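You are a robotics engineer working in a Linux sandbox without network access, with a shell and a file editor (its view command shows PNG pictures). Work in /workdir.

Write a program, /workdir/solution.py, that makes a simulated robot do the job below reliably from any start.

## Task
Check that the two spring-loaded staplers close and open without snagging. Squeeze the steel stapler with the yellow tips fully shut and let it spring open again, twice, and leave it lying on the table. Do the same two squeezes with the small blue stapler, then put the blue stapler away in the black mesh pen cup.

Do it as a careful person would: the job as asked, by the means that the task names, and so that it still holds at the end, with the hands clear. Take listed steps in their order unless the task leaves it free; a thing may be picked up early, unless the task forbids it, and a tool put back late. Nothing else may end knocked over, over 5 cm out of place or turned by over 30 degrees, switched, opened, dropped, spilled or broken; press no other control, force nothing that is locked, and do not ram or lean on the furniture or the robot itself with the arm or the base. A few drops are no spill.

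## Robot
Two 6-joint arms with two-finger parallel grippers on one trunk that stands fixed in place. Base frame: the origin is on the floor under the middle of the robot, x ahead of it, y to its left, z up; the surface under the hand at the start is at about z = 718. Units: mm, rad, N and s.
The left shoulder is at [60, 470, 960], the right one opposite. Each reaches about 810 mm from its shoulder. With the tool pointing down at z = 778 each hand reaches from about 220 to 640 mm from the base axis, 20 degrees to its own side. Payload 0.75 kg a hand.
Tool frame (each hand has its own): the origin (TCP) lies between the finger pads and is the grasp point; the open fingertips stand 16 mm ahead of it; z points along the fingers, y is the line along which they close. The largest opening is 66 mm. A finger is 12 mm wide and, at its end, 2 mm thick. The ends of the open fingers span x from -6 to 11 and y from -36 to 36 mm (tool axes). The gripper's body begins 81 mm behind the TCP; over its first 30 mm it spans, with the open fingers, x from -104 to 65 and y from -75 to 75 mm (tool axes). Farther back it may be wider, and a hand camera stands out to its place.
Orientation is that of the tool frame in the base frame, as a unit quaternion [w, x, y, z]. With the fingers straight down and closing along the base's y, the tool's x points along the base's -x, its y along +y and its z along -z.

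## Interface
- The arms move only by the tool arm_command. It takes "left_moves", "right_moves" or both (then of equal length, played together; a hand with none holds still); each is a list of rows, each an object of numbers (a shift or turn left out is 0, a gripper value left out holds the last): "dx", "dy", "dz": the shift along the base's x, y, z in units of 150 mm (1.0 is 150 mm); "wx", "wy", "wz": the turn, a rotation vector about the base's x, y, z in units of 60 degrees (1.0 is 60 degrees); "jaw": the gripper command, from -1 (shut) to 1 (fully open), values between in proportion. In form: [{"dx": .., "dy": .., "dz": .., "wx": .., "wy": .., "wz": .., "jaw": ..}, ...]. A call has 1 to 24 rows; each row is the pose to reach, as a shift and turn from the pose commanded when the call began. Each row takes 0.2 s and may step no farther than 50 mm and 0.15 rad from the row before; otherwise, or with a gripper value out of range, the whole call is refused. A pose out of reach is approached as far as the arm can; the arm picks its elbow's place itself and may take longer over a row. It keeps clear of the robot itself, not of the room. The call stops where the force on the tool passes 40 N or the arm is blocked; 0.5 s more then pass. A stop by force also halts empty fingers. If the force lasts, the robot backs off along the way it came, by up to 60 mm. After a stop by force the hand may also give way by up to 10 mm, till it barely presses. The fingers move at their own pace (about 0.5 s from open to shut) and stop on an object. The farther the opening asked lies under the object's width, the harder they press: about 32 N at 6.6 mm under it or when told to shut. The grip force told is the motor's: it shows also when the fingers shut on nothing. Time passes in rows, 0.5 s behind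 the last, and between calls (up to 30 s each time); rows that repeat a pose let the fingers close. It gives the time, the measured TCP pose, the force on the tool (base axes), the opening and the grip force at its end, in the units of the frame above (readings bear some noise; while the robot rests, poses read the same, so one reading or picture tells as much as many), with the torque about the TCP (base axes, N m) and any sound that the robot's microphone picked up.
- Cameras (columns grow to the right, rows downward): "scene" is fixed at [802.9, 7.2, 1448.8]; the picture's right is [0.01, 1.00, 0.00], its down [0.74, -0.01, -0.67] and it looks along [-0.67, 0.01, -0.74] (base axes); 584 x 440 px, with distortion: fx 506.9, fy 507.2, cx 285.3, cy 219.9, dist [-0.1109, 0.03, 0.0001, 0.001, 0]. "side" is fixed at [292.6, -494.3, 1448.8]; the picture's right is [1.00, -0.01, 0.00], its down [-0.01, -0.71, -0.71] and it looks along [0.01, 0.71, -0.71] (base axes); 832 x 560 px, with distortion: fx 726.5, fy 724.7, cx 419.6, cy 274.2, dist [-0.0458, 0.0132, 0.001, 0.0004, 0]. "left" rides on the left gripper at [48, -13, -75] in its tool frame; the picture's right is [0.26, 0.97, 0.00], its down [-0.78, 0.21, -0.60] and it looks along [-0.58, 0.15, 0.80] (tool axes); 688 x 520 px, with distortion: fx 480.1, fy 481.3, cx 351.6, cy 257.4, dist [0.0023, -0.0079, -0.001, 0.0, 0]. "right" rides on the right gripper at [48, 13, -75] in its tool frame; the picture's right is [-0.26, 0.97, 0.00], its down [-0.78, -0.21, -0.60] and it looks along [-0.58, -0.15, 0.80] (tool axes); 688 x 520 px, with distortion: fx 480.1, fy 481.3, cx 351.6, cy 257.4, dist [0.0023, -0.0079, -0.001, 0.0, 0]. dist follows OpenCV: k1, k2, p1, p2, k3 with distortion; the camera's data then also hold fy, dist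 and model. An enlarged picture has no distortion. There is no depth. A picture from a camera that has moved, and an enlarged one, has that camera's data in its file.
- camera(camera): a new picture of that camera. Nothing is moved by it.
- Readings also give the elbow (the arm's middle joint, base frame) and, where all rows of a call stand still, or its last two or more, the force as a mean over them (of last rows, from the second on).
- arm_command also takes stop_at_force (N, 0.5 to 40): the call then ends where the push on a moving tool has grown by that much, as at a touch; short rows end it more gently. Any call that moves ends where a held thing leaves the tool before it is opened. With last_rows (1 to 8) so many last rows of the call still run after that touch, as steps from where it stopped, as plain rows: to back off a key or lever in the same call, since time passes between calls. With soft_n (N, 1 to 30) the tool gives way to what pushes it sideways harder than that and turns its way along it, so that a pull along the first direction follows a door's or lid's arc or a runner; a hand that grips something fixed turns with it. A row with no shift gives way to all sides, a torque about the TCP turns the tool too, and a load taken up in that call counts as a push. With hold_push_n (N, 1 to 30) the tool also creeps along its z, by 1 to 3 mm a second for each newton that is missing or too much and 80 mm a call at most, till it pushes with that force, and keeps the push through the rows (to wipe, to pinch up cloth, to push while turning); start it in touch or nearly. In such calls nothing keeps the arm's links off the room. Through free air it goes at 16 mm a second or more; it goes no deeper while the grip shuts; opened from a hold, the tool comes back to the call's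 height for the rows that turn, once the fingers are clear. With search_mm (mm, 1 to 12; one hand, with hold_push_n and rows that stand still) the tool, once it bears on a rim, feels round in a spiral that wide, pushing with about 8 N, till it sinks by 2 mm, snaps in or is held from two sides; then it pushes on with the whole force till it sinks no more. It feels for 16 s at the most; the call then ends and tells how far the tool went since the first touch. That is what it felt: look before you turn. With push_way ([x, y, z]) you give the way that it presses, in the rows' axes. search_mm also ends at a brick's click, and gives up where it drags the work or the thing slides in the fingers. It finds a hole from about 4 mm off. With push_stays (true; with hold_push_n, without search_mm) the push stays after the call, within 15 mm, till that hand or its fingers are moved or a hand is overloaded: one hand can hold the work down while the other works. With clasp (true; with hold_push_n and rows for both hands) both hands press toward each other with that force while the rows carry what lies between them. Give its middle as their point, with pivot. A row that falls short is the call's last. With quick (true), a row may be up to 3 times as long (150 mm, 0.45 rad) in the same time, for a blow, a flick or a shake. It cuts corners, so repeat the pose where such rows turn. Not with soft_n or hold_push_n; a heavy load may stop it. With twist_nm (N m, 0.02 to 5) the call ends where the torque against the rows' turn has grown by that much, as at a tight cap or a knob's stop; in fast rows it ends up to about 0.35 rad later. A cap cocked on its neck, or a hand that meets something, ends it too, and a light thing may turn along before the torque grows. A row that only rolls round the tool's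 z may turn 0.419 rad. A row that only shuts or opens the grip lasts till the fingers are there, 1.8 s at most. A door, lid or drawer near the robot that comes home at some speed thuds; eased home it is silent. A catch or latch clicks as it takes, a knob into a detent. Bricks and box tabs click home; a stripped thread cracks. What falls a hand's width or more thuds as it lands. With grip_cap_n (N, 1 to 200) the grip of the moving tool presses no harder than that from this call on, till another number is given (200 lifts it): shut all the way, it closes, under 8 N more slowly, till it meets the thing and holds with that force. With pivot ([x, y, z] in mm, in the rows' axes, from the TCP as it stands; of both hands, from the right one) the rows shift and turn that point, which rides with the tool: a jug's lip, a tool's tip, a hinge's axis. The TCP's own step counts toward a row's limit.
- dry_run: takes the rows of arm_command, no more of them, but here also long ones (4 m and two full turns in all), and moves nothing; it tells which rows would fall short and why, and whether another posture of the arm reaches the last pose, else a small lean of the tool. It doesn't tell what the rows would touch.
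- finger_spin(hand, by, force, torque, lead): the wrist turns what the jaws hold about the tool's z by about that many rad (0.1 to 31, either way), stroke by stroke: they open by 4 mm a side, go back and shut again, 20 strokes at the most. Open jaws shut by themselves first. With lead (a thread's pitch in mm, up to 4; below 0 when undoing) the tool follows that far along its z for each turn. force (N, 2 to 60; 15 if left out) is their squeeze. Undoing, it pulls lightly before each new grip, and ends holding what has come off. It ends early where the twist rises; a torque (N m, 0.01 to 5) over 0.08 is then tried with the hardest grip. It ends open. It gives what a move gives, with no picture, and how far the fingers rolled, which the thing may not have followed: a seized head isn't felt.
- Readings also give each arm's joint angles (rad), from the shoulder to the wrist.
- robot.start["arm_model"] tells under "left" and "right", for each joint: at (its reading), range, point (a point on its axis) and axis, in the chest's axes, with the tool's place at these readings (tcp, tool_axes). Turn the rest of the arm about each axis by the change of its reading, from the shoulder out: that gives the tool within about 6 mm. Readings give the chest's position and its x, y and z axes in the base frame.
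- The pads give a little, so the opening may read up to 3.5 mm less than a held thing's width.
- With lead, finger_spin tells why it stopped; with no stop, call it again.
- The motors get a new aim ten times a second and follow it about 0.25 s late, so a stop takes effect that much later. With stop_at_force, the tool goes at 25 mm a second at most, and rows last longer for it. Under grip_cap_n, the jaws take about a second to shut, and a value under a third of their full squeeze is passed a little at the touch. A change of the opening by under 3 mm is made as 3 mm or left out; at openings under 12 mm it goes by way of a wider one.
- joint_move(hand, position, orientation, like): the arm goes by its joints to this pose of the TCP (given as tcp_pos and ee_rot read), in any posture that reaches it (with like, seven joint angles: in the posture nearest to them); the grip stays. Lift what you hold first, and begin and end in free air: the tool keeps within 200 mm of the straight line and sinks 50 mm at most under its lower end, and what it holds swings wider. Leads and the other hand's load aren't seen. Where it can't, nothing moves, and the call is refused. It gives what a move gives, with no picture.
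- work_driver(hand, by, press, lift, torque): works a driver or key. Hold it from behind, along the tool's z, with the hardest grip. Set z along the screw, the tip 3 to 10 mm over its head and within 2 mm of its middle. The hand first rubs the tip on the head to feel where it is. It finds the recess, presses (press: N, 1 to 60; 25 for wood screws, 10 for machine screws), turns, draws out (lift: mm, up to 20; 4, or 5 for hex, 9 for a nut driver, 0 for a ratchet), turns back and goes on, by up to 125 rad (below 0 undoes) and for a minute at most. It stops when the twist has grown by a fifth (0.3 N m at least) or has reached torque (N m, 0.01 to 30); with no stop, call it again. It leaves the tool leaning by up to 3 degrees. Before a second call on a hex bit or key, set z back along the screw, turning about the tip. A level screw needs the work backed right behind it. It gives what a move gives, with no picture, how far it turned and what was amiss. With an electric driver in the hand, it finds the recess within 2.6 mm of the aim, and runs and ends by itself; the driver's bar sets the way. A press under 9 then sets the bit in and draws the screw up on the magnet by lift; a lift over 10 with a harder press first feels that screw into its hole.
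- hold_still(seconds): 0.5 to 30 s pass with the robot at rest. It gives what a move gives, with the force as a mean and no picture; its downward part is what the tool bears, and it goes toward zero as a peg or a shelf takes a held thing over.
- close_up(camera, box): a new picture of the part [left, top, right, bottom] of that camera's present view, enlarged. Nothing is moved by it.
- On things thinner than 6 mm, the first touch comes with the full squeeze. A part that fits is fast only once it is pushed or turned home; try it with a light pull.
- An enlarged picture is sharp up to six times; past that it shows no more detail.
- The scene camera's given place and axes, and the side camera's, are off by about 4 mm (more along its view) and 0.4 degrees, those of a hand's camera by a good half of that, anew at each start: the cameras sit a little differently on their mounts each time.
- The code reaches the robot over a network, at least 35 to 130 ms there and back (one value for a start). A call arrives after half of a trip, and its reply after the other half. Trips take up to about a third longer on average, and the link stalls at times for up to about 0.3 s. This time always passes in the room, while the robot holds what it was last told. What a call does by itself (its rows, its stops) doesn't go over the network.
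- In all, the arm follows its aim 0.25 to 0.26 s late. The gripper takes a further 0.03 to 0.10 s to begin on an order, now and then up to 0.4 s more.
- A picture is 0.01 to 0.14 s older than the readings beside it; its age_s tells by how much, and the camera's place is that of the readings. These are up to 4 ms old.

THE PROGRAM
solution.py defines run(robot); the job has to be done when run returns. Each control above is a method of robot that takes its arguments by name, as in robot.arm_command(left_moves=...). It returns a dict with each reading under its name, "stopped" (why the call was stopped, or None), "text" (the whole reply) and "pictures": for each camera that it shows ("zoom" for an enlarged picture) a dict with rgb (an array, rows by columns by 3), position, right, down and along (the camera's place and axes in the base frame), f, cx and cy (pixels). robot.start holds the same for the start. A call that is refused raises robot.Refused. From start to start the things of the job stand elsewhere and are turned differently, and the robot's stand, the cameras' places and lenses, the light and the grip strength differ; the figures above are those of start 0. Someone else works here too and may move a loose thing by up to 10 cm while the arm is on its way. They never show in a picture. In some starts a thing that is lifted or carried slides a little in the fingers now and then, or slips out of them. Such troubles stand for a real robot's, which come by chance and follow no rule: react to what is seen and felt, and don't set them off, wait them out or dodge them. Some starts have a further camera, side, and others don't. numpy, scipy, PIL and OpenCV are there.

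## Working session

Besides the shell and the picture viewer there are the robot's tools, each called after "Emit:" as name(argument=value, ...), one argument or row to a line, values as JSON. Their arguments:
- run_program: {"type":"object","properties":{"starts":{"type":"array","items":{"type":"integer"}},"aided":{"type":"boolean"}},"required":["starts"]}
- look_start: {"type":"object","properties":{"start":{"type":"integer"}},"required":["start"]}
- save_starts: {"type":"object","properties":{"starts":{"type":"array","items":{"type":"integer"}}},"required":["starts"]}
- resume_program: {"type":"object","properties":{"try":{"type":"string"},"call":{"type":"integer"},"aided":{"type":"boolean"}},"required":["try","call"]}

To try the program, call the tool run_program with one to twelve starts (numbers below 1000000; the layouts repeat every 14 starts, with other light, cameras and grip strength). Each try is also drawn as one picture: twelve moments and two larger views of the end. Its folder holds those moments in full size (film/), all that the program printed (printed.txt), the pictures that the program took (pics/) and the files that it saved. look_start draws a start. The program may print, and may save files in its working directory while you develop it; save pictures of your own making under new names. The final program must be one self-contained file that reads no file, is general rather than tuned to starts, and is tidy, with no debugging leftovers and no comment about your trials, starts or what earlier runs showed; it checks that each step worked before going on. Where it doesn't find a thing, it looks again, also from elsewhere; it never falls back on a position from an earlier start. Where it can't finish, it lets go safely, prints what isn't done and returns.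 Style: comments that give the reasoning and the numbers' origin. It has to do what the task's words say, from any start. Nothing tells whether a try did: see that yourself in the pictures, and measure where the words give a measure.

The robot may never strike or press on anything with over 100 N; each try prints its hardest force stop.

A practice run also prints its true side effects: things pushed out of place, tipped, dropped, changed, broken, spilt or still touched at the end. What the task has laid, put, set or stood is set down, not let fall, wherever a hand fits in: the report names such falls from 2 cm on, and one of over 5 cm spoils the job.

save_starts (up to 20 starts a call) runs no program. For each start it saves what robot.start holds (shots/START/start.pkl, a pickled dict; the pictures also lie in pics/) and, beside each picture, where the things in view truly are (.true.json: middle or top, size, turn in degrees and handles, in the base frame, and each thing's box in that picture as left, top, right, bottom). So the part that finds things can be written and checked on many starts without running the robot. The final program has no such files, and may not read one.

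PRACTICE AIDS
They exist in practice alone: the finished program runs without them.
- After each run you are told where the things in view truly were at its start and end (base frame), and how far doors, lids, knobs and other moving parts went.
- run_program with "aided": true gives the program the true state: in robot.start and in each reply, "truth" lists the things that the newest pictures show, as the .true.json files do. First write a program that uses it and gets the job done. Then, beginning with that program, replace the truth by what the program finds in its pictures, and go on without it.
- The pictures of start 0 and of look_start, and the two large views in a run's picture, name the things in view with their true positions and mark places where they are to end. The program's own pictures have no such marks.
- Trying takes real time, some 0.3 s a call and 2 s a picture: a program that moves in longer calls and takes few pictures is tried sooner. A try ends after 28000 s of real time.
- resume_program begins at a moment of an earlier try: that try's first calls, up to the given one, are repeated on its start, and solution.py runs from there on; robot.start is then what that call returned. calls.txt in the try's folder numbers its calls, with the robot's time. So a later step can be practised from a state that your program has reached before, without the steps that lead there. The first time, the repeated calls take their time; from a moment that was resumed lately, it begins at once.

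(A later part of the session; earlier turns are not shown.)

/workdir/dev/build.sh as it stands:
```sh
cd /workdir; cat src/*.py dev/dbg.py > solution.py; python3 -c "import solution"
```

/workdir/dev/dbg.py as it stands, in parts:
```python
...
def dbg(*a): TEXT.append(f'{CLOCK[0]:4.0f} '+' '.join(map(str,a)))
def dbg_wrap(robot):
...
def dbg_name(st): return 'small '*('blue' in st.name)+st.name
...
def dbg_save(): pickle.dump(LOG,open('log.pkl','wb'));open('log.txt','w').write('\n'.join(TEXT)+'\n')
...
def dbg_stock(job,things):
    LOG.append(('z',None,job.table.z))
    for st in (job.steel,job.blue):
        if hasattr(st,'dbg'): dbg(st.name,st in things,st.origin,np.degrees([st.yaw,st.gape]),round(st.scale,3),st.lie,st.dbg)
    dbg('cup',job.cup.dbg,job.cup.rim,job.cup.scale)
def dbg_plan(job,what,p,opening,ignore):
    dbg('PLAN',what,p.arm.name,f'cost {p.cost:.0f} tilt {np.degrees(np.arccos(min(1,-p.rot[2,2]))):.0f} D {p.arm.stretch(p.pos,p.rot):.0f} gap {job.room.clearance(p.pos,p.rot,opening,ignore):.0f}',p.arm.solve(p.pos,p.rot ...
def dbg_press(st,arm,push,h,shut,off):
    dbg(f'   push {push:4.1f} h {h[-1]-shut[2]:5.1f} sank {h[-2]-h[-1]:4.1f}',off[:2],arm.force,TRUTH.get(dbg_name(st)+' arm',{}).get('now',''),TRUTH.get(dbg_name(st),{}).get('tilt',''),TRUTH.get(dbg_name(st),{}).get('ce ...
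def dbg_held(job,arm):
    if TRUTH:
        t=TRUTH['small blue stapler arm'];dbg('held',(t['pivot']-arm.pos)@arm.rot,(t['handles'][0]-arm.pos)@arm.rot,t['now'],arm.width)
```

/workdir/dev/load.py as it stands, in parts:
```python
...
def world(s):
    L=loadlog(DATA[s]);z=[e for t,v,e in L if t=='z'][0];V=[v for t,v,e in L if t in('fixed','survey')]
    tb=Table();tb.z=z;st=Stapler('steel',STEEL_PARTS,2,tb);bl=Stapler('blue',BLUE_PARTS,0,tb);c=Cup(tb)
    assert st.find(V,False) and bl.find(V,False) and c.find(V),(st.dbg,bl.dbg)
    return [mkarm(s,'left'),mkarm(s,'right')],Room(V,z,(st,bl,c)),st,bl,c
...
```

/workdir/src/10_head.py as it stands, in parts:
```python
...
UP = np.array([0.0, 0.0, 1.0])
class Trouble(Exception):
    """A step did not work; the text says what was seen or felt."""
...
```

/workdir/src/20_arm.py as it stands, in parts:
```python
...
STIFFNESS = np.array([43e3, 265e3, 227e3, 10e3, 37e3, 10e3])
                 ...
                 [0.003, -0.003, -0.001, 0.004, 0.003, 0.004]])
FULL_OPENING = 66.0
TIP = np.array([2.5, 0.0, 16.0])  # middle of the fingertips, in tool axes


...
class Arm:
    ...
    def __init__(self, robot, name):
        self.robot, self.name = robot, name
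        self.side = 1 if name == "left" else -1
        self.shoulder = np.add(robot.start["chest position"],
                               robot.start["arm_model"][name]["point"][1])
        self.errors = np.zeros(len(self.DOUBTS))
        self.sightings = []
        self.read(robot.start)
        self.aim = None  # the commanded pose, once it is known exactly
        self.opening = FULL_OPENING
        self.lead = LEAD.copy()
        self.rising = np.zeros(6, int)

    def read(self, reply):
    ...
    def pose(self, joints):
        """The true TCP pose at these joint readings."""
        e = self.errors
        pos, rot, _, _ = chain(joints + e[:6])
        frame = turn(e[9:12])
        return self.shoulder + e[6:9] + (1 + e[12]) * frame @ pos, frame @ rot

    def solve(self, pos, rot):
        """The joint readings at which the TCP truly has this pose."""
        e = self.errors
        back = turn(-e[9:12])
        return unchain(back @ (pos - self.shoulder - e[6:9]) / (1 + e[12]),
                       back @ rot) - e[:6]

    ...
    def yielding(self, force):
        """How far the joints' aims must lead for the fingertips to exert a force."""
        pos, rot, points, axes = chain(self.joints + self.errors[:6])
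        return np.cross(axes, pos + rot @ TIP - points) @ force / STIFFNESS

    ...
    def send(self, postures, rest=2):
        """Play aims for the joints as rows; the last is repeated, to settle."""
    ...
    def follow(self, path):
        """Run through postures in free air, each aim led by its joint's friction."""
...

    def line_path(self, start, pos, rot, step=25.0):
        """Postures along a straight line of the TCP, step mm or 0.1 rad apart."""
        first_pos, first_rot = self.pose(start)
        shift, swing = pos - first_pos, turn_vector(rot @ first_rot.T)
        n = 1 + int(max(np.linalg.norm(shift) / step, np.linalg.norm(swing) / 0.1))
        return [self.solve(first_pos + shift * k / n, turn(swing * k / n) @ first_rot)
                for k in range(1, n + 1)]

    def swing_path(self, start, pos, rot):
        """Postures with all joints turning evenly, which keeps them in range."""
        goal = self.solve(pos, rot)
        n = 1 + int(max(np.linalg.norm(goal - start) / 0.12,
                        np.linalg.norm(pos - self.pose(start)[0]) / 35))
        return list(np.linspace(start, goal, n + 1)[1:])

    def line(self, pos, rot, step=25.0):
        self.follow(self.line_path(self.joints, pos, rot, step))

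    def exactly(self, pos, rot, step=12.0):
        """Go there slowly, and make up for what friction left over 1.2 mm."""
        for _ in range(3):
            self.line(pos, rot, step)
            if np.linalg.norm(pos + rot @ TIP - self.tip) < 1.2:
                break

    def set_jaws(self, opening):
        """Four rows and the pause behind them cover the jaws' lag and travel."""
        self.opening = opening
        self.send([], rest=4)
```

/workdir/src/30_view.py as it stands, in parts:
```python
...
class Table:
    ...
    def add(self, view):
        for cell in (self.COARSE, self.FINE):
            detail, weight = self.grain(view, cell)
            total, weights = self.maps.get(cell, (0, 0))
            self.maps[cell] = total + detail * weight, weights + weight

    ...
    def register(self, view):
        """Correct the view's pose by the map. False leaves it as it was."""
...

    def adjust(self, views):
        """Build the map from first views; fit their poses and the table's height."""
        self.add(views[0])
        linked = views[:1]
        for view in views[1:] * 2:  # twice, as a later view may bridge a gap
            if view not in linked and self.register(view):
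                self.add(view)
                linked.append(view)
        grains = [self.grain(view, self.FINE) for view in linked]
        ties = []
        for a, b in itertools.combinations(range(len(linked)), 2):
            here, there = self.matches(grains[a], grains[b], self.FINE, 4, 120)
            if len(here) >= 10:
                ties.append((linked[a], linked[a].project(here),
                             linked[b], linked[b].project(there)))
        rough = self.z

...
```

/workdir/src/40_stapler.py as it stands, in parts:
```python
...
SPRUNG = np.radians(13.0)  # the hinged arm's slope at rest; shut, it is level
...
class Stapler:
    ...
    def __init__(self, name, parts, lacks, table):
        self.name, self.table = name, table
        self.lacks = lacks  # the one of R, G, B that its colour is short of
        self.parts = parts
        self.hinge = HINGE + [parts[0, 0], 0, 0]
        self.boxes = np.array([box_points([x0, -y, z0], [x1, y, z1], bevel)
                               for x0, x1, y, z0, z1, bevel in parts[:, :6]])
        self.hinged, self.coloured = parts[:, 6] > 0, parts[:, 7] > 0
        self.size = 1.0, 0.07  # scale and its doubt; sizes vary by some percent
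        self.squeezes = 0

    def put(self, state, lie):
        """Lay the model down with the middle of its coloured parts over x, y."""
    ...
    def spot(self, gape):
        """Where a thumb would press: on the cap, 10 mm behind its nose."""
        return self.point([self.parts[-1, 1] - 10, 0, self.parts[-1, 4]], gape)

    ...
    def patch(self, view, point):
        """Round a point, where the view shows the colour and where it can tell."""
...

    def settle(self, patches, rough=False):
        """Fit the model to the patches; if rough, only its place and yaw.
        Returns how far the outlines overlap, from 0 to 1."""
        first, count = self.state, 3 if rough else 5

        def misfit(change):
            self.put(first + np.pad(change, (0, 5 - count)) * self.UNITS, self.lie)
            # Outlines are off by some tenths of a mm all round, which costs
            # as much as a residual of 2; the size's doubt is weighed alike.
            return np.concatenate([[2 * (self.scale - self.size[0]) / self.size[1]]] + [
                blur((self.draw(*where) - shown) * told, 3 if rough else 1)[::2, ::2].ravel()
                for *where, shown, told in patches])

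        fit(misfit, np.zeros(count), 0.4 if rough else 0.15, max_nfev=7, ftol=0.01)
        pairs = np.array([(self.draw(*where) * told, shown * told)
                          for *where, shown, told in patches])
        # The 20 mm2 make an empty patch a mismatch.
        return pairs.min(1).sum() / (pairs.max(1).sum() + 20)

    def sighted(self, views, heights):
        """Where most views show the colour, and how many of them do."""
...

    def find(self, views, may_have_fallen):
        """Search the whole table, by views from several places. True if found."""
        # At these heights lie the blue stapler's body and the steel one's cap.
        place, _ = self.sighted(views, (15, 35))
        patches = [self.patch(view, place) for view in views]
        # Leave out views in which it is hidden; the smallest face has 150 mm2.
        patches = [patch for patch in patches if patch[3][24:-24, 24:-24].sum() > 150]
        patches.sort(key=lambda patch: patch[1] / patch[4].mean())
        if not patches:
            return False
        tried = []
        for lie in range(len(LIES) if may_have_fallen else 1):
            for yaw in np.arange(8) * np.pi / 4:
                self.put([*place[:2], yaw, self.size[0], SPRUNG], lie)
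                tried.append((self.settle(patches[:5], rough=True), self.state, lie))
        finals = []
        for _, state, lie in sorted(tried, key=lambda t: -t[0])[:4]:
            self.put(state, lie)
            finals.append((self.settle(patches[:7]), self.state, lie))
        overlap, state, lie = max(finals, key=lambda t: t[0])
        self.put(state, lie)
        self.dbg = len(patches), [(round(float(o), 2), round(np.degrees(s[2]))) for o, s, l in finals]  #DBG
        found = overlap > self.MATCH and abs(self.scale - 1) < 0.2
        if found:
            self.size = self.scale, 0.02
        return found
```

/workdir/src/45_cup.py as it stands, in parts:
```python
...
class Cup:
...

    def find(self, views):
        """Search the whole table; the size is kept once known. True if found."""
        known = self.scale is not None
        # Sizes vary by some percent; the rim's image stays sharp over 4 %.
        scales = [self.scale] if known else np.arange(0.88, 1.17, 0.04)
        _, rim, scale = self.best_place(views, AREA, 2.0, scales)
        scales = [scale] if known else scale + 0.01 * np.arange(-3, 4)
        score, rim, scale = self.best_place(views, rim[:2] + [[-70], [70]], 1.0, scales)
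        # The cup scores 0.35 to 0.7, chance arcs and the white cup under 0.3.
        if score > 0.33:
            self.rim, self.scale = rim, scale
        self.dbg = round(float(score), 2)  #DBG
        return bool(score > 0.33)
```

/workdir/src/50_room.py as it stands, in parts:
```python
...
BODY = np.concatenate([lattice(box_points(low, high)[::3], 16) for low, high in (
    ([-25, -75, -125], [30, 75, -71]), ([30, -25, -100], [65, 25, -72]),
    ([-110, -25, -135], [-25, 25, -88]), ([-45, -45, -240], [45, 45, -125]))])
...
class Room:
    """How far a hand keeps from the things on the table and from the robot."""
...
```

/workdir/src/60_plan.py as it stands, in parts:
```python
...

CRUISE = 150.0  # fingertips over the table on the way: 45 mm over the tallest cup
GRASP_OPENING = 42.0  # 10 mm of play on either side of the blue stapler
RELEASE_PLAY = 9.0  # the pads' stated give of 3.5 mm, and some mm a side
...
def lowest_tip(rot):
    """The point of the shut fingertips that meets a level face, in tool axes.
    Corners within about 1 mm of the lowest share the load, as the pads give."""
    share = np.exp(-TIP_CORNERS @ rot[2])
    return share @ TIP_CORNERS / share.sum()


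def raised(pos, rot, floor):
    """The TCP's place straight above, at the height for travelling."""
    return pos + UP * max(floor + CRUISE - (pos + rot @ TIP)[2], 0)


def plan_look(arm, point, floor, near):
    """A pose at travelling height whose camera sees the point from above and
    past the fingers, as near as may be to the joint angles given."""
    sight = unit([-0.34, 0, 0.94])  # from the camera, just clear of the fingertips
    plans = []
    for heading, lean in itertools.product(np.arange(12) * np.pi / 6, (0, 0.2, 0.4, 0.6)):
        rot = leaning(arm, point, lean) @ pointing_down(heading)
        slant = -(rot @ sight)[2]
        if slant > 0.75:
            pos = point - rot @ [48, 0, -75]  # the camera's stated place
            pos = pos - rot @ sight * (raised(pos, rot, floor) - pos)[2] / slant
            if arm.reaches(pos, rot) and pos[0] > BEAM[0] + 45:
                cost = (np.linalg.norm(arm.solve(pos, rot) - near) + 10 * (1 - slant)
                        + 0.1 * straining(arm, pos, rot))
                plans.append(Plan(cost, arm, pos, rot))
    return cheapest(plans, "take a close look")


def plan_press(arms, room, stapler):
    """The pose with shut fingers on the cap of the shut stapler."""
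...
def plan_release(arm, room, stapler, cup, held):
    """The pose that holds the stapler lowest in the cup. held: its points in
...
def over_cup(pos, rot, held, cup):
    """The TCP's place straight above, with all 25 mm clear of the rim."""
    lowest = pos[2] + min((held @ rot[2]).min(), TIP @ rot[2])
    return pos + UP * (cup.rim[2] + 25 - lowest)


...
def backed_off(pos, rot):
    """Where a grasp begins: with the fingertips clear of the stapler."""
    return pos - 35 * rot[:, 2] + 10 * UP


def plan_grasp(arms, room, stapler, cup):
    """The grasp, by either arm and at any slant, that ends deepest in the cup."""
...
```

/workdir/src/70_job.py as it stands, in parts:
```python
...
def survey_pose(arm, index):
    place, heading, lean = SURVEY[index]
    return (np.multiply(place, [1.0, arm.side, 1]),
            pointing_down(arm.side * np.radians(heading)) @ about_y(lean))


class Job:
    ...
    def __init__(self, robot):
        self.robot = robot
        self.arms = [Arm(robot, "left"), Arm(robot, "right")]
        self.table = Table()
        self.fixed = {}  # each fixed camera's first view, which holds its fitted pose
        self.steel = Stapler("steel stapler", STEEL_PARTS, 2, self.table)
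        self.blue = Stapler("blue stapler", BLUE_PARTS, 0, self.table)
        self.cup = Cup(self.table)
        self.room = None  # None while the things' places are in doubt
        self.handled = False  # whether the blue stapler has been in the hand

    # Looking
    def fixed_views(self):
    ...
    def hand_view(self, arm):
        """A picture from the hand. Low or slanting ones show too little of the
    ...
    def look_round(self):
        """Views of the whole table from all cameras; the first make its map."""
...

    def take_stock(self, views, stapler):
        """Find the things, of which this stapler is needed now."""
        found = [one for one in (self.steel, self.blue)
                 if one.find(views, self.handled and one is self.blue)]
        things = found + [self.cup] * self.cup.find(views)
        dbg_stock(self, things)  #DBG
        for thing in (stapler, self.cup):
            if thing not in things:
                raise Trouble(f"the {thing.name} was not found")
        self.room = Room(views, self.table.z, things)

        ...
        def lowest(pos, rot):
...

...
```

```bash
cd /workdir && cat $(find runs/016_start0 -name log.txt) | awk 'NR>=22' | cut -c1-110
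```

```text
  94    push 21.0 h   1.6 sank  0.9 [-1.6 -1.4] [-3.6  5.1 24.2] 11.8 0 [371.0, 119.0]
  95    !! left ['heard: thud'] [-0.3  2.  25.8] 495 [370.   87.9 741.3] 0.0
  95    push 22.9 h   0.7 sank  0.9 [-1.8 -1.5] [-0.3  2.  25.8] 12.6 0 [371.0, 120.0]
  96    push 24.6 h  -0.2 sank  0.9 [-1.8 -1.5] [ 1.1  0.  26.8] 13.0 0 [371.0, 120.0]
  97    push 26.4 h  -0.2 sank  0.0 [-1.8 -1.4] [-1.2  1.4 29.1] 13.0 0 [371.0, 120.0]
  98    push 29.6 h  -0.2 sank  0.0 [-1.8 -1.4] [ 1.9 -1.3 31.2] 13.0 0 [371.0, 120.0]
  98    push 32.1 h  -0.2 sank  0.0 [-1.9 -1.4] [-0.4  1.8 31.8] 13.0 0 [371.0, 120.0]
  99    push  0.0 h  -0.2 sank  0.0 [-0.8 -1.6] [ 14.  -16.8  20.4] 13.0 0 [371.0, 120.0]
 100    push  0.0 h  -0.1 sank  0.0 [-0.8 -1.6] [ 2.5 -4.9 17. ] 12.9 0 [371.0, 120.0]
 101    push  0.0 h   1.4 sank  0.0 [-1.1 -1.7] [ 3.9 -6.4 14.4] 11.8 0 [371.0, 120.0]
 102    push  0.0 h   4.2 sank  0.0 [-1.3 -1.3] [ 5.2 -6.2 13. ] 9.7 0 [371.0, 120.0]
 102    push  0.0 h   4.9 sank  0.0 [-1.6 -1.6] [ 3.8 -4.  10.7] 9.2 0 [371.0, 120.0]
 103    push  0.0 h   7.5 sank  0.0 [-2.1 -1.4] [  7.9 -10.    8.7] 7.0 0 [371.0, 120.0]
 104    push  0.0 h   9.8 sank  0.0 [-2.  -0.9] [ 6.2 -7.2  6.3] 5.3 1 [371.0, 119.0]
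 105    push  0.0 h  12.7 sank  0.0 [-2.6 -0.8] [ 7.3 -9.1  1.6] 2.9 1 [371.0, 119.0]
 106    push  0.0 h  15.3 sank  0.0 [-2.5  0.1] [  8.1 -11.8   0.8] 0.8 0 [372.0, 118.0]
 106    push  0.0 h  16.4 sank  0.0 [-2.6  0. ] [-3.5  4.6 -3.3] -0.0 0 [372.0, 118.0]
 108 recheck 0.87 [ 0.7 -1.7  1.1] [-4.1 12.3] None [0. 0. 0.]
 112    push  0.0 h  19.2 sank  4.4 [-0.4 -1.7] [ 3.3 -4.5  4.7] -0.0 0 [372.0, 118.0]
 113    push  0.0 h  16.8 sank  2.4 [-0.6 -1.7] [-1.9  2.3  8.9] -0.0 0 [372.0, 118.0]
 114    push  0.0 h  15.6 sank  1.2 [-0.4 -1.6] [-2.9  4.9 10.9] 0.7 0 [372.0, 118.0]
 115    push  2.3 h  15.2 sank  0.4 [-0.5 -1.6] [-1.9  2.  10.9] 1.2 0 [372.0, 118.0]
 115    push  5.0 h  14.3 sank  0.9 [ 0.  -1.5] [ 1.2 -1.6 12. ] 1.8 0 [373.0, 118.0]
 116    push  6.4 h  12.9 sank  1.4 [ 0.3 -1.3] [ 4.7 -5.6 13.9] 3.0 0 [373.0, 118.0]
 117    push  7.3 h  11.9 sank  1.0 [-0.4 -2. ] [-3.6  5.4 13.8] 3.7 0 [372.0, 118.0]
 118    push  9.2 h   9.9 sank  2.0 [-0.3 -2.1] [-0.5  1.5 15.4] 5.4 0 [372.0, 118.0]
 119    push  9.2 h   8.0 sank  1.9 [-0.7 -2. ] [-3.   5.  16.7] 6.7 0 [372.0, 118.0]
 119    push 10.2 h   6.8 sank  1.2 [-0.6 -2.3] [-6.6  8.6 17.7] 7.5 0 [372.0, 118.0]
 120    push 12.2 h   5.7 sank  1.1 [-0.7 -2.3] [-5.1  5.6 18.1] 8.3 0 [372.0, 118.0]
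 121    push 13.9 h   4.5 sank  1.2 [-0.7 -2.2] [ 2.2 -1.5 20.9] 9.6 0 [372.0, 118.0]
 122    push 15.3 h   3.5 sank  1.0 [-1.  -2.3] [-4.4  5.9 20.9] 10.2 0 [372.0, 118.0]
 122    push 17.0 h   2.4 sank  1.1 [-1.  -2.3] [ 3.5 -2.8 22. ] 11.3 0 [372.0, 119.0]
 123    !! left ['heard: thud'] [ 1.  -0.5 24. ] 497 [370.3  85.3 741.3] 0.0
 123    push 18.5 h   0.7 sank  1.7 [-1.  -2.2] [ 1.  -0.5 24. ] 12.4 0 [372.0, 119.0]
 124    push 19.1 h  -0.2 sank  0.9 [-1.2 -2. ] [-5.7  9.3 24.9] 13.0 0 [372.0, 119.0]
 125    push 21.5 h  -0.2 sank  0.0 [-1.2 -2.1] [-0.1  2.6 27.5] 13.0 0 [372.0, 119.0]
 126    push 24.6 h  -0.2 sank -0.0 [-1.2 -2.2] [-3.9  7.6 29.1] 13.0 0 [372.0, 119.0]
 126    push 27.1 h  -0.4 sank  0.2 [-1.2 -2.1] [ 10.4 -10.5  33.6] 13.0 0 [372.0, 119.0]
 127    push  0.0 h   1.3 sank  0.0 [-0.4 -2.3] [ 4.  -6.9 14.5] 11.8 0 [371.0, 119.0]
 128    push  0.0 h   2.6 sank  0.0 [-0.4 -2.5] [ 1.6 -4.7 13.9] 10.8 0 [372.0, 119.0]
 129    push  0.0 h   5.1 sank  0.0 [-0.9 -2.5] [-4.8  4.2 11.5] 8.9 0 [372.0, 119.0]
 130    push  0.0 h   6.7 sank  0.0 [-1.3 -2.5] [-0.8  0.2  8.5] 7.7 0 [372.0, 119.0]
 131    push  0.0 h   8.3 sank  0.0 [-1.3 -2.3] [ 2.4 -5.3  6.9] 6.4 0 [372.0, 118.0]
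 131    push  0.0 h  11.7 sank  0.0 [-1.4 -1.9] [  8.5 -12.7   4.7] 3.8 1 [372.0, 118.0]
 132    push  0.0 h  14.1 sank  0.0 [-1.2 -1.2] [  8.1 -11.8   0.6] 1.9 0 [373.0, 117.0]
 133    push  0.0 h  16.6 sank  0.0 [-2.4 -1.2] [  9.9 -14.2  -0.6] -0.0 0 [373.0, 117.0]
 134    push  0.0 h  16.6 sank  0.0 [-2.4 -1.1] [ 0.6 -2.8 -5.7] -0.0 0 [373.0, 117.0]
 135    push  0.0 h  17.6 sank  0.0 [-4.7 -2. ] [ 1.1 -3.1 -9. ] -0.0 0 [373.0, 117.0]
 136 recheck 0.88 [ 0.5 -0.9 -0.1] [ 1.3 12.1] None [0. 0. 0.]
 138 PLAN press right cost 1 tilt 6 D 497 gap 19 [0.  0.8 0.4]
 148 recheck 0.97 [ 0.3 -0.1 -0.1] [-0.3 12.9] (213, 192, 0.27) [0.3 0.3 0.1]
 155 recheck 0.47 [1.8 2.  0.1] [ 2.1 13.8] None [0. 0. 0.]
```

```bash
cd /workdir && python3 - <<'E'
p='/workdir/src/70_job.py';s=open(p).read()
a=s.index("    def take_stock");
s=s[:a]+'''    def take_stock(self):
        """Look round and find all things anew. Returns the views."""
        views = self.look_round()
        things = [stapler for stapler in (self.steel, self.blue) if stapler.find(views)]
        if self.cup.find(views):
            things.append(self.cup)
        dbg_stock(self, things)  #DBG
        self.room = Room(views, self.table.z, things)
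        return views

    def need(self, stapler):
        """The stapler's place must be known, and the cup's, to keep clear of it."""
        if self.room is None:
            self.take_stock()
        for thing in (stapler, self.cup):
            if thing not in self.room.things:
                raise Trouble(f"the {thing.name} was not found")

    def recheck(self, stapler, view, earlier=None):
        """Refit the stapler to a close view; it must be about where it was."""
        place, yaw = stapler.middle, stapler.yaw
        patches = [stapler.patch(view, place)]
        stapler.settle(patches, rough=True)
        overlap = stapler.settle(patches)
        dbg('recheck', round(float(overlap), 2), stapler.middle - place, np.degrees([stapler.yaw - yaw, stapler.gape]), getattr(view, 'dbg', ''), view.moved)  #DBG
        # The plans leave room for 8 mm and 0.25 rad.
        if (overlap < stapler.MATCH or np.linalg.norm(stapler.middle - place) > 8
                or abs(stapler.yaw - yaw) > 0.25):
            raise Trouble(f"the {stapler.name} is not where it was seen before")
        if earlier:
            stapler.settle(patches + [stapler.patch(earlier, place)])

    def look_closely(self, stapler, plan):
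        """Go over the stapler, near a planned pose, and see that it is there."""
        arm = plan.arm
        for other in self.arms:
            if other is not arm:
                self.park(other)
        look = plan_look(arm, stapler.middle, self.table.z, arm.solve(plan.pos, plan.rot))
        arm.opening = FULL_OPENING
        self.travel(arm, look.pos, look.rot)
        view = self.hand_view(arm)
        self.recheck(stapler, view)
        return view

    # Moving

    def travel(self, arm, pos, rot):
        """Swing to a pose, raising the way where it would dip under its ends."""
        least = min(lowest(arm.pos, arm.rot, arm.load), lowest(pos, rot, arm.load))
        path = []
        for posture in arm.swing_path(arm.joints, pos, rot):
            pos, rot = arm.pose(posture)
            path.append(arm.solve(pos + UP * max(least - lowest(pos, rot, arm.load), 0), rot))
        arm.follow(path)

    def rise(self, arm):
        pos = raised(arm.pos, arm.rot, self.table.z, arm.load)
        if pos[2] > arm.pos[2] + 5:
            arm.line(pos, arm.rot)

    def park(self, arm):
        pos, rot = survey_pose(arm, -1)
        if np.linalg.norm(arm.pos - pos) > 40:
            self.rise(arm)
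            arm.opening = FULL_OPENING
            self.travel(arm, pos, rot)

    # Squeezing

    def squeeze(self, stapler):
        """Squeeze the stapler shut against the table and let it open, twice."""
        self.need(stapler)
        plan = plan_press(self.arms, self.room, stapler)
        arm, rot = plan.arm, plan.rot
        dbg_plan(self, 'press', plan, 0.0, [stapler])  #DBG

        def over_cap(height):
            return stapler.spot(SPRUNG) + height * UP - rot @ lowest_tip(rot)

        view = self.look_closely(stapler, plan)
        arm.opening = 0.0
        self.travel(arm, raised(over_cap(0), rot, self.table.z), rot)
        # From 18 mm over the cap, the camera sees it past the shut fingers.
        arm.exactly(over_cap(18), rot)
        self.recheck(stapler, self.hand_view(arm), view)
        while stapler.squeezes < 2:
            gape = stapler.gape
            arm.exactly(over_cap(7), rot)
            self.press(arm, stapler, rot)
            arm.line(over_cap(18), rot, step=8)
            self.recheck(stapler, self.hand_view(arm))
            # A single view tells the gape to about a third.
            if stapler.gape < 0.6 * gape:
                raise Trouble(f"the {stapler.name} did not spring open")
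        print(f"The {stapler.name} shut and sprang open twice without snagging.")
        self.rise(arm)

    def press(self, arm, stapler, rot):
        """From just over the cap, press it down to its stop and ease it up again.

        The arm is about as soft as the stapler's spring. So the aim sinks in
        steps of 3 mm, of which the cap follows a third or more until it is
        shut, and then none. The joints' give under the growing push is allowed
        for, or the fingers would wander outward and drag the stapler.
        """
        touch = lowest_tip(rot)
        top, shut = stapler.spot(SPRUNG), stapler.spot(0)
        give = arm.yielding(UP) ** 2 @ STIFFNESS  # mm per N
        opened, closed = (arm.solve(point - rot @ touch, rot) for point in (top, shut))
        # With the elbow's friction set for folding, it offsets the shoulder's
        # in the force reading; the other way they add up to a false 30 N.
        down = np.r_[(closed > opened)[:2], True, (closed > opened)[3:]]
        heights, way, sank, is_shut = [(arm.pos + arm.rot @ touch)[2]], [], 3, False
        while not is_shut and arm.force[2] < 37 and len(way) < 30:
            height = heights[-1] - np.clip(sank, 0, 3)
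            push = max(height - heights[0] + 3 * len(heights), 0) / give
            aim = shut + (top - shut) * np.clip((height - shut[2]) / (top - shut)[2], 0, 1)
            way.append(arm.solve([*aim[:2], height] - rot @ touch, rot)
                       + arm.yielding(-push * UP))
            arm.bear(way[-1:], down)
            heights.append((arm.pos + arm.rot @ touch)[2])
            sank = heights[-2] - heights[-1]
            dbg_press(stapler, arm, push, heights, shut, (arm.pos + arm.rot @ touch - aim) @ stapler.rot)  #DBG
            # Three steps without travel are 8 N; near the 40 N stop fewer must do.
            steps = min(3 - np.digitize(np.linalg.norm(arm.force), (29, 36)), len(way))
            is_shut = (heights[-1 - steps] - heights[-1] < 0.3 * steps
                       and heights[-1] < shut[2] + 4.5)
        stapler.squeezes += is_shut
        dbg_pressed(stapler, is_shut)  #DBG
        arm.bear(way[::-1], opened > closed)
        if not is_shut:
            raise Trouble(f"the {stapler.name} stuck {heights[-1] - shut[2]:.0f} mm from shut")

    # Putting away

    def put_away(self, stapler):
        """Put the stapler in the cup, and see that it lies there."""
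        if self.room is None and self.in_cup(stapler):
            return
        self.need(stapler)
        arm = self.pick(stapler)
        self.lower_into_cup(arm, stapler)
        self.let_go(arm)
        if not self.in_cup(stapler):
            raise Trouble(f"the {stapler.name} is not seen in the cup")

    def in_cup(self, stapler):
        """Look round: do several views put the stapler inside the standing cup?"""
        place, count = stapler.sighted(self.take_stock(), (15, 35, 60, 100))
        dbg('in cup?', place - self.cup.rim, count)  #DBG
        return (self.cup in self.room.things and count >= 2 and place[2] < self.cup.rim[2] - 20
                and np.linalg.norm((place - self.cup.rim)[:2]) < self.cup.scale * self.cup.RIM)

    def pick(self, stapler):
        """Lift the stapler by one end; returns the arm that has it."""
        plan = plan_grasp(self.arms, self.room, stapler, self.cup)
        arm, rot = plan.arm, plan.rot
        dbg_plan(self, 'grasp', plan, GRASP_OPENING, [stapler])  #DBG
        grip = (plan.pos + rot @ TIP - stapler.origin) @ stapler.rot

        def target():
            return stapler.origin + stapler.rot @ grip - rot @ TIP

        view = self.look_closely(stapler, plan)
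        arm.opening = GRASP_OPENING
        self.travel(arm, raised(backed_off(target(), rot), rot, self.table.z), rot)
        arm.exactly(backed_off(target(), rot), rot)
        self.recheck(stapler, self.hand_view(arm), view)
        # The stop on the way shows the friction for this direction.
        arm.exactly(target() - 10 * rot[:, 2], rot, step=6)
        arm.line(target(), rot, step=4)
        dbg('at grasp', grip, (arm.tip - target() - rot @ TIP) @ stapler.rot); dbg_held(self, arm)  #DBG
        self.taken_at = arm.pos, arm.rot
        arm.load = (stapler.points.reshape(-1, 3) - arm.pos) @ arm.rot
        arm.load[:, 1] -= arm.load[:, 1].mean()  # the jaws centre it
        stapler.handled = True
        arm.set_jaws(0.0)
        dbg_held(self, arm)  #DBG
        self.check_hold(arm)
        arm.line(arm.pos + 25 * UP, rot, step=8)
        self.hand_view(arm); dbg_held(self, arm)  #DBG
        self.check_hold(arm)
        self.rise(arm)
        return arm

    def holds(self, arm):
        # The stapler is 21 mm across, and the pads give by up to 3.5 mm.
        return arm.opening == 0 and -6 < arm.width - 21 * self.blue.scale < 4

    def check_hold(self, arm):
        if not self.holds(arm):
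            raise Trouble(f"the jaws are {arm.width:.0f} mm apart, not the stapler's width")

    def lower_into_cup(self, arm, stapler):
        for _ in range(3):
            plan = plan_release(arm, self.room, stapler, self.cup, arm.load)
            dbg_plan(self, 'release', plan, 28.0, [self.blue, self.cup])  #DBG
            above = over_cup(plan.pos, plan.rot, arm.load, self.cup)
            self.travel(arm, above, plan.rot)
            arm.exactly(above - 12 * UP, plan.rot)
            dbg_held(self, arm)  #DBG
            if not self.cup_has_moved():
                break
            self.rise(arm)
        else:
            raise Trouble("the cup does not stay in one place")
        self.check_hold(arm)
        arm.exactly(plan.pos + 12 * UP, plan.rot, step=8)
        arm.line(plan.pos, plan.rot, step=4)
        dbg('at release', arm.pos - plan.pos, arm.width); dbg_held(self, arm)  #DBG
        if self.cup_has_moved():
            raise Trouble("the cup is no longer under the hand")

    def cup_has_moved(self):
        rim = self.cup.rim
        found = self.cup.find(self.fixed_views() + [self.hand_view(arm) for arm in self.arms])
        dbg('cup', found, self.cup.dbg, self.cup.rim - rim)  #DBG
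        return np.linalg.norm(self.cup.rim - rim) > 4

    def let_go(self, arm):
        """Open only as far as the cup has room for, and draw the fingers out."""
        arm.set_jaws(arm.width + RELEASE_PLAY)
        arm.load = NO_LOAD
        arm.line(arm.pos + 40 * UP, arm.rot, step=8)

    # The whole

    def recover(self):
        """Set down what is held where it was taken, and bring the hands clear."""
        self.room = None
        for arm in self.arms:
            if len(arm.load) and arm.width > 5:
                pos, rot = self.taken_at
                if np.linalg.norm((arm.pos - pos)[:2]) > 15:
                    self.rise(arm)
                    self.travel(arm, raised(pos, rot, self.table.z, arm.load), rot)
                arm.exactly(pos + 10 * UP, rot)
                arm.line(pos, rot, step=4)
                self.let_go(arm)
            arm.load = NO_LOAD
            self.park(arm)

    def attempt(self, step, stapler):
        troubles = (Trouble, self.robot.Refused)
        for _ in range(self.TRIES):
            try:
                step(stapler)
                return True
            except troubles as trouble:
                print(f"Trouble: {trouble}.")
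                dbg('TROUBLE', trouble)  #DBG
            for _ in range(self.TRIES):
                with contextlib.suppress(*troubles):
                    self.recover()
                    break
        return False

    def run(self):
        steps = [("squeezing the steel stapler twice", self.squeeze, self.steel),
                 ("squeezing the blue stapler twice", self.squeeze, self.blue),
                 ("putting the blue stapler in the pen cup", self.put_away, self.blue)]
        while steps and self.attempt(*steps[0][1:]):
            print(f"Done: {steps.pop(0)[0]}.")
        for what, _, _ in steps:
            print(f"Not done: {what}.")


def run(robot):
    robot = dbg_wrap(robot)  #DBG
    Job(robot).run()
'''
s=s.replace("        self.handled = False  # whether the blue stapler has been in the hand\n","        self.taken_at = None  # the pose in which the blue stapler was picked up\n")
open(p,'w').write(s)

p='/workdir/src/40_stapler.py';s=open(p).read()
s=s.replace("def find(self, views, may_have_fallen):","def find(self, views):").replace("if may_have_fallen else","if self.handled else")
s=s.replace("        self.squeezes = 0\n","        self.squeezes = 0\n        self.handled = False  # once it was in the hand, it may lie on any face\n")
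open(p,'w').write(s)

p='/workdir/src/20_arm.py';s=open(p).read()
s=s.replace("        self.opening = FULL_OPENING\n","        self.opening = FULL_OPENING\n        self.load = NO_LOAD  # points of what the hand holds, in tool axes\n")
s=s.replace("FULL_OPENING = 66.0\n","FULL_OPENING = 66.0\nNO_LOAD = np.zeros((0, 3))\n")
s=s.replace('''    def line_path(self''','''    def bear(self, path, rising):
        """Run through postures in touch, where friction can't be learnt."""
        self.rising = np.array(rising, int)
        self.send(path + self.lead[self.rising, np.arange(6)], rest=0)

    def line_path(self''')
open(p,'w').write(s)

p='/workdir/src/60_plan.py';s=open(p).read()
a=s.index("def raised");b=s.index("def plan_look")
s=s[:a]+'''def lowest(pos, rot, load):
    """The height of the lowest point of a hand and its load."""
    return pos[2] + (np.vstack([TIP, BODY, load]) @ rot[2]).min()


def raised(pos, rot, floor, load=NO_LOAD):
    """The TCP's place straight above, at the height for travelling."""
    return pos + UP * max(floor + CRUISE - lowest(pos, rot, load), 0)


'''+s[b:]
s=s.replace('''    lowest = pos[2] + min((held @ rot[2]).min(), TIP @ rot[2])
    return pos + UP * (cup.rim[2] + 25 - lowest)''','''    return pos + UP * (cup.rim[2] + 25 - lowest(pos, rot, held))''')
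s=s.replace("CRUISE = 150.0  # fingertips over the table on the way: 45 mm over the tallest cup","CRUISE = 145.0  # hand over the table on the way: 20 mm over the beam, 40 over the cup")
open(p,'w').write(s)

p='/workdir/dev/dbg.py';s=open(p).read()
s=s.replace("def dbg_press(st,arm,push,h,shut,off):\n","PR=[]\ndef dbg_press(st,arm,push,h,shut,off):\n    PR.append((push,h[-1]-shut[2],off,arm.force,TRUTH.get(dbg_name(st)+' arm',{}).get('now',-1),TRUTH.get(dbg_name(st),{}).get('tilt',-1),'thud' in arm.reply['text']))\n")
s+='''def dbg_pressed(st,ok):
    dbg('PRESSED',st.name[:5],bool(ok),f'n {len(PR)} push {PR[-1][0]:.0f} Fz {PR[-1][3][2]:.0f} Fmax {max(np.linalg.norm(p[3]) for p in PR):.0f} h {PR[-1][1]:.1f}',-np.diff([p[1] for p in PR])[-5:],'off',np.abs([p[2][:2] for p in PR]).max(0),'thud' if any(p[6] for p in PR) else '-',*([f'ang {max(p[4] for p in PR)} tilt {max(p[5] for p in PR)}'] if TRUTH else []));PR.clear()
_run=run
def run(robot):
    try: _run(robot)
    finally: dbg_save()
'''
open(p,'w').write(s)
p='/workdir/dev/load.py';s=open(p).read()
s=s.replace("find(V,False)","find(V)")
open(p,'w').write(s)
E
cat > dev/show.sh <<'E'
for d in "$@"; do echo "== $d"; grep -v '   push \|heard: thud.\] ' $d/log.txt | cut -c1-170; done
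E
sh dev/build.sh
```

```text
(no output)
```

Emit:
run_program(
  starts=[0],
  aided=true,
)

```text
start 0: the program ran to its end; ended at 278 s after 189 calls; force stops 0; side effects: none; picture: runs/017_start0/film.png
truly, at the start (base frame, mm): steel stapler arm middle [370.0, 119.0, 743.0], turned to -0.0 degrees (shut 0.0, open 13.0); small blue stapler arm middle [346.0, -30.0, 739.0], turned to -0.0 degrees (shut 0.0, open 13.0); small blue stapler middle [346.0, -30.0, 728.0], turned -55.0 degrees; black mesh pen cup middle [460.0, -48.0, 766.0], turned -163.0 degrees; steel stapler middle [371.0, 120.0, 728.0], turned -84.0 degrees; white fluted cup middle [466.0, 240.0, 755.0], turned -85.0 degrees; tiny off-white bottle cap middle [515.0, 114.0, 763.0], turned -85.0 degrees; small purple bottle cap middle [451.0, -183.0, 784.0], turned -85.0 degrees; tiny off-white bottle middle [515.0, 114.0, 742.0], turned -85.0 degrees; small purple bottle middle [451.0, -183.0, 753.0], turned -85.0 degrees
truly, at the end (base frame, mm): steel stapler arm middle [371.0, 118.0, 743.0], turned to -0.0 degrees (shut 0.0, open 13.0); small blue stapler arm middle [461.0, -48.0, 743.0], turned to -0.0 degrees (shut 0.0, open 13.0); small blue stapler middle [460.0, -47.0, 732.0], turned 120.0 degrees; black mesh pen cup middle [463.0, -51.0, 766.0], turned -162.0 degrees; small purple bottle cap middle [451.0, -183.0, 784.0], turned -85.0 degrees; white fluted cup middle [466.0, 240.0, 755.0], turned -85.0 degrees; small purple bottle middle [451.0, -183.0, 753.0], turned -85.0 degrees; steel stapler middle [371.0, 119.0, 728.0], turned -85.0 degrees; tiny off-white bottle cap middle [515.0, 114.0, 763.0], turned -85.0 degrees; kettle base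 middle [581.0, -332.0, 732.0], turned -85.0 degrees; teaspoon middle [505.0, -509.0, 725.0], turned -79.0 degrees; tiny off-white bottle middle [515.0, 114.0, 742.0], turned -85.0 degrees
truly, parts that move: steel stapler arm turns from 0 (shut) to 13 (open) degrees: -0 at the start, -0 to 13 on the way, -0 at the end; small blue stapler arm turns from 0 (shut) to 13 (open) degrees: -0 at the start, -0 to 13 on the way, -0 at the end; kettle lid turns from 0 (shut) to 85 (open) degrees: -0 at the start, -0 to -0 on the way, -0 at the end; kettle switch turns from 0 (shut) to 12 (open) degrees: -0 at the start, -0 to -0 on the way, -0 at the end
The steel stapler shut and sprang open twice without snagging.
Done: squeezing the steel stapler twice.
The blue stapler shut and sprang open twice without snagging.
Done: squeezing the blue stapler twice.
Done: putting the blue stapler in the pen cup.
```

```bash
cd /workdir && sh dev/show.sh runs/017_start0
```

```text
== runs/017_start0
  53 linked 12 12 717.4
  53 steel stapler True [369.3 121.1 717.4] [274.8  12.4] 1.023 0 (8, [(0.86, 274), (0.86, 275), (0.86, 274), (0.86, 275)])
  53 blue stapler True [344.1 -29.  717.4] [304.8  13.5] 1.0 0 (8, [(0.89, 305), (0.89, 305), (0.89, -55), (0.75, 125)])
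  53 cup 0.62 [458.  -47.  812.9] 1.0
  53 PLAN press left cost 0 tilt 0 D 498 gap 35 [-0.   1.   2.1]
  70 recheck 0.85 [-0.4  0.3 -0.6] [ 1.3 11.4] (200, 179, 0.3) [-0.2 -0.4 -0.3]
  77 recheck 0.85 [-0.5  0.9 -0.3] [-9.1 10.9]  [0. 0. 0.]
  95 PRESSED steel True n 19 push 29 Fz 33 Fmax 34 h 1.0 [ 0.5  0.8  0.6  0.  -0. ] off [2.4 1.2] thud ang 13.0 tilt 0
 101 recheck 0.85 [-0.3 -0.3  0.6] [-4.1 12.1]  [0. 0. 0.]
 117 PRESSED steel True n 18 push 25 Fz 28 Fmax 29 h 0.9 [ 1.1  1.   1.2  0.6 -0. ] off [2.2 2. ] thud ang 13.0 tilt 0
 122 recheck 0.87 [-0.4 -0.5  0.5] [ 4.8 13. ]  [0. 0. 0.]
 124 PLAN press right cost 1 tilt 6 D 498 gap 18 [0.  0.8 0.4]
 133 recheck 0.97 [ 0.3 -0.  -0.2] [-0.5 12.7] (194, 180, 0.21) [0.1 0.2 0.2]
 137 recheck 0.97 [-0.3  0.2  0.2] [ 0.8 13.8]  [0. 0. 0.]
 153 PRESSED blue  True n 18 push 27 Fz 30 Fmax 32 h -0.7 [0.5 1.2 1.  0.4 0.1] off [1.3 2.7] thud ang 13.0 tilt 2
 159 recheck 0.96 [-2.1 -2.6  0.3] [-0.4 14.3]  [0. 0. 0.]
 175 PRESSED blue  True n 18 push 28 Fz 26 Fmax 27 h -0.6 [1.4 0.5 0.7 0.  0.1] off [1.4 3.4] thud ang 13.0 tilt 1
 180 recheck 0.96 [-0.3 -1.5 -0.1] [ 0.3 14.2]  [0. 0. 0.]
 182 PLAN grasp left cost 54 tilt 20 D 487 gap 35 [0.1 0.5 2.9]
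 195 recheck 0.96 [ 0.2 -0.4  0. ] [ 0.3 14.3] (212, 180, 0.39) [ 0.4 -0.3 -0.3]
 199 recheck 0.95 [ 0.6  0.2 -0.1] [-0.1 13.8]  [0. 0. 0.]
 203 at grasp [-18.5  -0.   11. ] [1.8 1.6 0.2]
 203 held [-2.   0.8  9.5] [41.4  1.2  6.4] -0.0 41.8
 205 held [-1.  -0.8  9.8] [42.4 -0.4  6.7] -0.0 19.5
 207 held [-1.1 -1.4  9.9] [42.5  0.2  6.2] -0.0 19.5
 209 PLAN release left cost 56 tilt 36 D 545 gap 88 [-0.   0.5 -0. ]
 218 held [-5.2  0.9 10. ] [38.9  0.9  6.3] -0.0 19.5
 218 cup True 0.43 [0. 0. 0.]
 224 at release [ 0.8  0.6 -0.3] 19.5
 224 held [-5.1  1.  10.2] [38.9  1.2  6.4] -0.0 19.5
 224 cup True 0.39 [1. 0. 0.]
 278 steel stapler True [369.6 120.1 717.4] [274.5  12.3] 1.024 0 (9, [(0.85, 275), (0.85, 274), (0.85, 274), (0.85, 273)])
 278 blue stapler False [460.1 -47.5 748. ] [119.7  17.5] 0.973 3 (10, [(0.65, 120), (0.65, 120), (0.62, 123), (0.62, 122)])
 278 cup 0.58 [461.  -50.  812.9] 1.0
 278 in cup? [  7.  -10.  -80.5] 10
```

View /workdir/runs/017_start0/film.png

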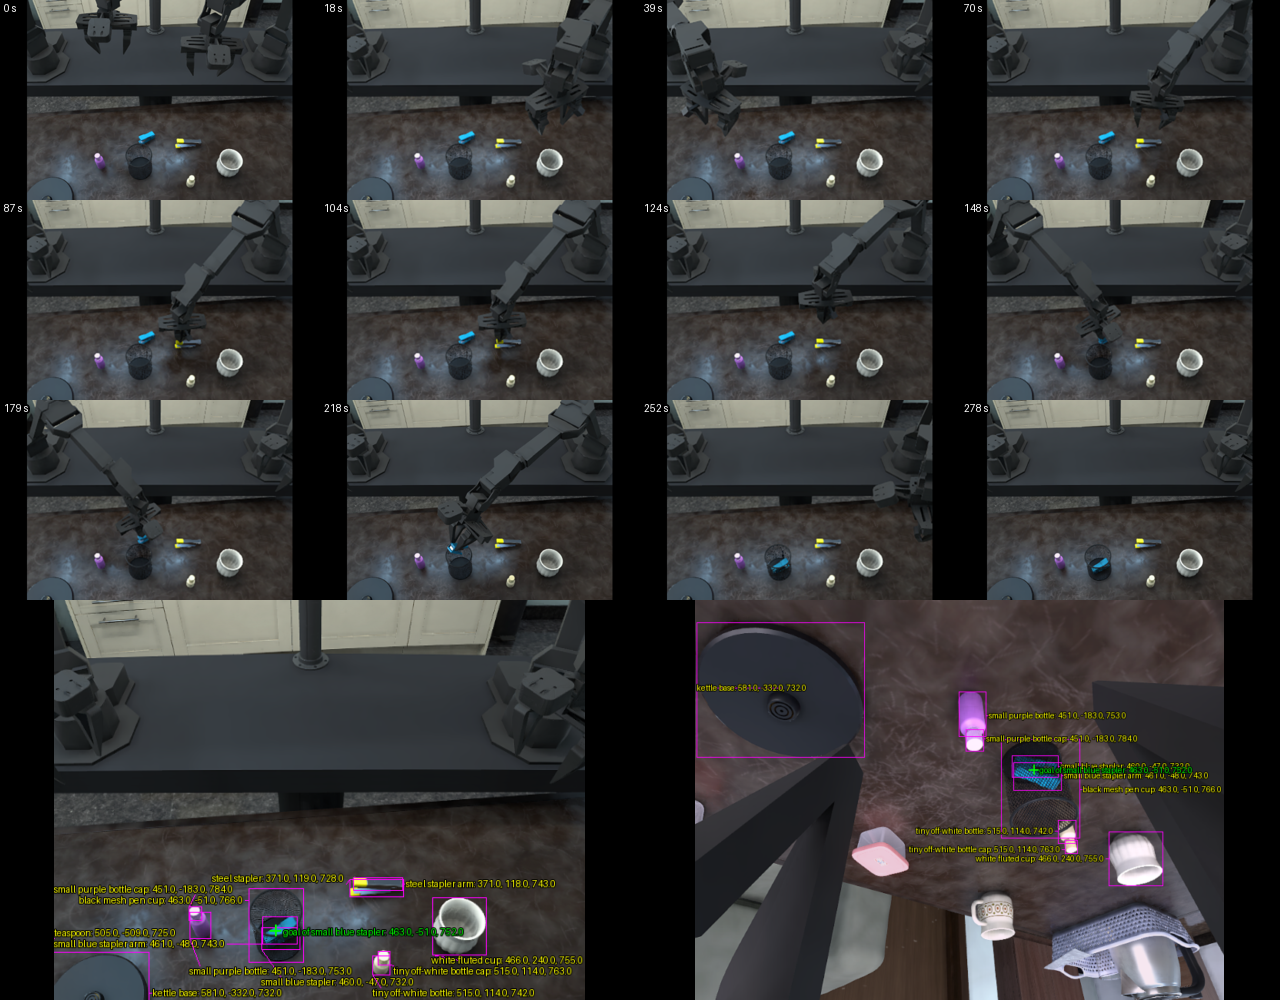

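```bash
cd /workdir && python3 - <<'E'
p='/workdir/src/70_job.py';s=open(p).read()
a=s.index("        heights, way, sank, is_shut");b=s.index("    # Putting away")
s=s[:a]+'''        heights, way, sank, is_shut = [(arm.pos + arm.rot @ touch)[2]], [], 3, False
        while not is_shut and arm.force[2] < 38 and len(way) < 30:
            height = heights[-1] - np.clip(sank, 0, 3)
            push = max(height - heights[0] + 3 * len(heights), 0) / give
            aim = shut + (top - shut) * np.clip((height - shut[2]) / (top - shut)[2], 0, 1)
            way.append(arm.solve([*aim[:2], height] - rot @ touch, rot)
                       + arm.yielding(-push * UP))
            try:
                arm.bear(way[-1:], down)
            except Stopped:
                # The robot backs off by itself. If the cap had just stalled
                # down there, this was its stop, and the squeeze counts.
                stapler.squeezes += sank < 0.3 and heights[-1] < low_enough
                dbg_pressed(stapler, sank < 0.3)  #DBG
                raise
            heights.append((arm.pos + arm.rot @ touch)[2])
            sank = heights[-2] - heights[-1]
            dbg_press(stapler, arm, push, heights, shut, (arm.pos + arm.rot @ touch - aim) @ stapler.rot)  #DBG
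            # Three steps without travel are 8 N; near the 40 N stop fewer must do.
            steps = min(3 - np.digitize(np.linalg.norm(arm.force), (32, 36.5)), len(way))
            is_shut = heights[-1] < low_enough and heights[-1 - steps] - heights[-1] < 0.25 * steps
        stapler.squeezes += is_shut
        dbg_pressed(stapler, is_shut)  #DBG
        arm.bear(way[::-1], opened > closed)
        if not is_shut:
            raise Trouble(f"the {stapler.name} stuck {heights[-1] - shut[2]:.0f} mm from shut")

'''+s[b:]
s=s.replace("        give = arm.yielding(UP)","        low_enough = shut[2] + 4.5  # the fingertips' height is known to about 3 mm\n        give = arm.yielding(UP)")
s=s.replace('''        stapler.settle(patches, rough=True)
        overlap = stapler.settle(patches)
''','''        stapler.settle(patches, rough=True, keep_yaw=True)
        overlap = stapler.settle(patches, keep_yaw=True)
''').replace("stapler.settle(patches + [stapler.patch(earlier, place)])","stapler.settle(patches + [stapler.patch(earlier, place)], keep_yaw=True)")
open(p,'w').write(s)
p='/workdir/src/40_stapler.py';s=open(p).read()
s=s.replace("def settle(self, patches, rough=False):","def settle(self, patches, rough=False, keep_yaw=False):")
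s=s.replace('''            # as much as a residual of 2; the size's doubt is weighed alike.
            return np.concatenate([[2 * (self.scale - self.size[0]) / self.size[1]]] + [
''','''            # as much as a residual of 2; what is known already is weighed alike.
            known = [2 * (self.scale - self.size[0]) / self.size[1],
                     2 * keep_yaw * (self.yaw - first[2]) / 0.04]
            return np.concatenate([known] + [
''')
open(p,'w').write(s)
p='/workdir/src/30_view.py';s=open(p).read()
a=s.index("    def adjust");b=s.index("        grains = [")
s=s[:a]+'''    def link(self, views):
        """Grow the map from one view; from the next, if most don't join it."""
        for first in views:
            self.maps, linked = {}, [first]
            self.add(first)
            for view in views * 2:  # twice, as a later view may bridge a gap
                if view not in linked and self.register(view):
                    self.add(view)
                    linked.append(view)
            if len(linked) > len(views) / 2:
                return linked
        self.maps = {}
        raise Trouble("the pictures of the table don't match each other")

    def adjust(self, views):
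        """Build the map from first views; fit their poses and the table's height."""
        linked = self.link(views)
'''+s[b:]
open(p,'w').write(s)
E
cat > dev/brief.py <<'E'
import sys,re
for d in sys.argv[1:]:
    L=open(d+'/log.txt').read().split('\n');print('==',d[5:])
    rc=[float(l.split()[2]) for l in L if ' recheck ' in l]
    for l in L:
        if 'PRESSED' in l: l=re.sub(r'\s+',' ',l.replace('PRESSED','P'));print(l) if ('False' in l or 'ang 13.0' not in l and 'ang' in l or int(re.search(r'Fmax (\d+)',l)[1])>36 or abs(float(re.search(r' h (\S+)',l)[1]))>2.5 or re.search(r'tilt ([4-9]|\d\d)',l) or 'thud' not in l) else 0
        elif 'TROUBLE' in l or ('!!' in l and "['heard: thud']" not in l): print(l[:230])
    print('   presses',sum('PRESSED' in l for l in L),'min overlap',min(rc,default=0),'cup',[l.split()[3] for l in L if ' cup True' in l or ' cup False' in l],*[re.sub(r'\s+',' ',l[9:]) for l in L if 'PLAN grasp' in l or 'PLAN release' in l])
    H=[re.sub(r'\s+',' ',l[10:]) for l in L if ' held ' in l]
    if len(H)>1: print('   ',H[1],'->',H[-1])
E
sh dev/build.sh
```

```text
(no output)
```

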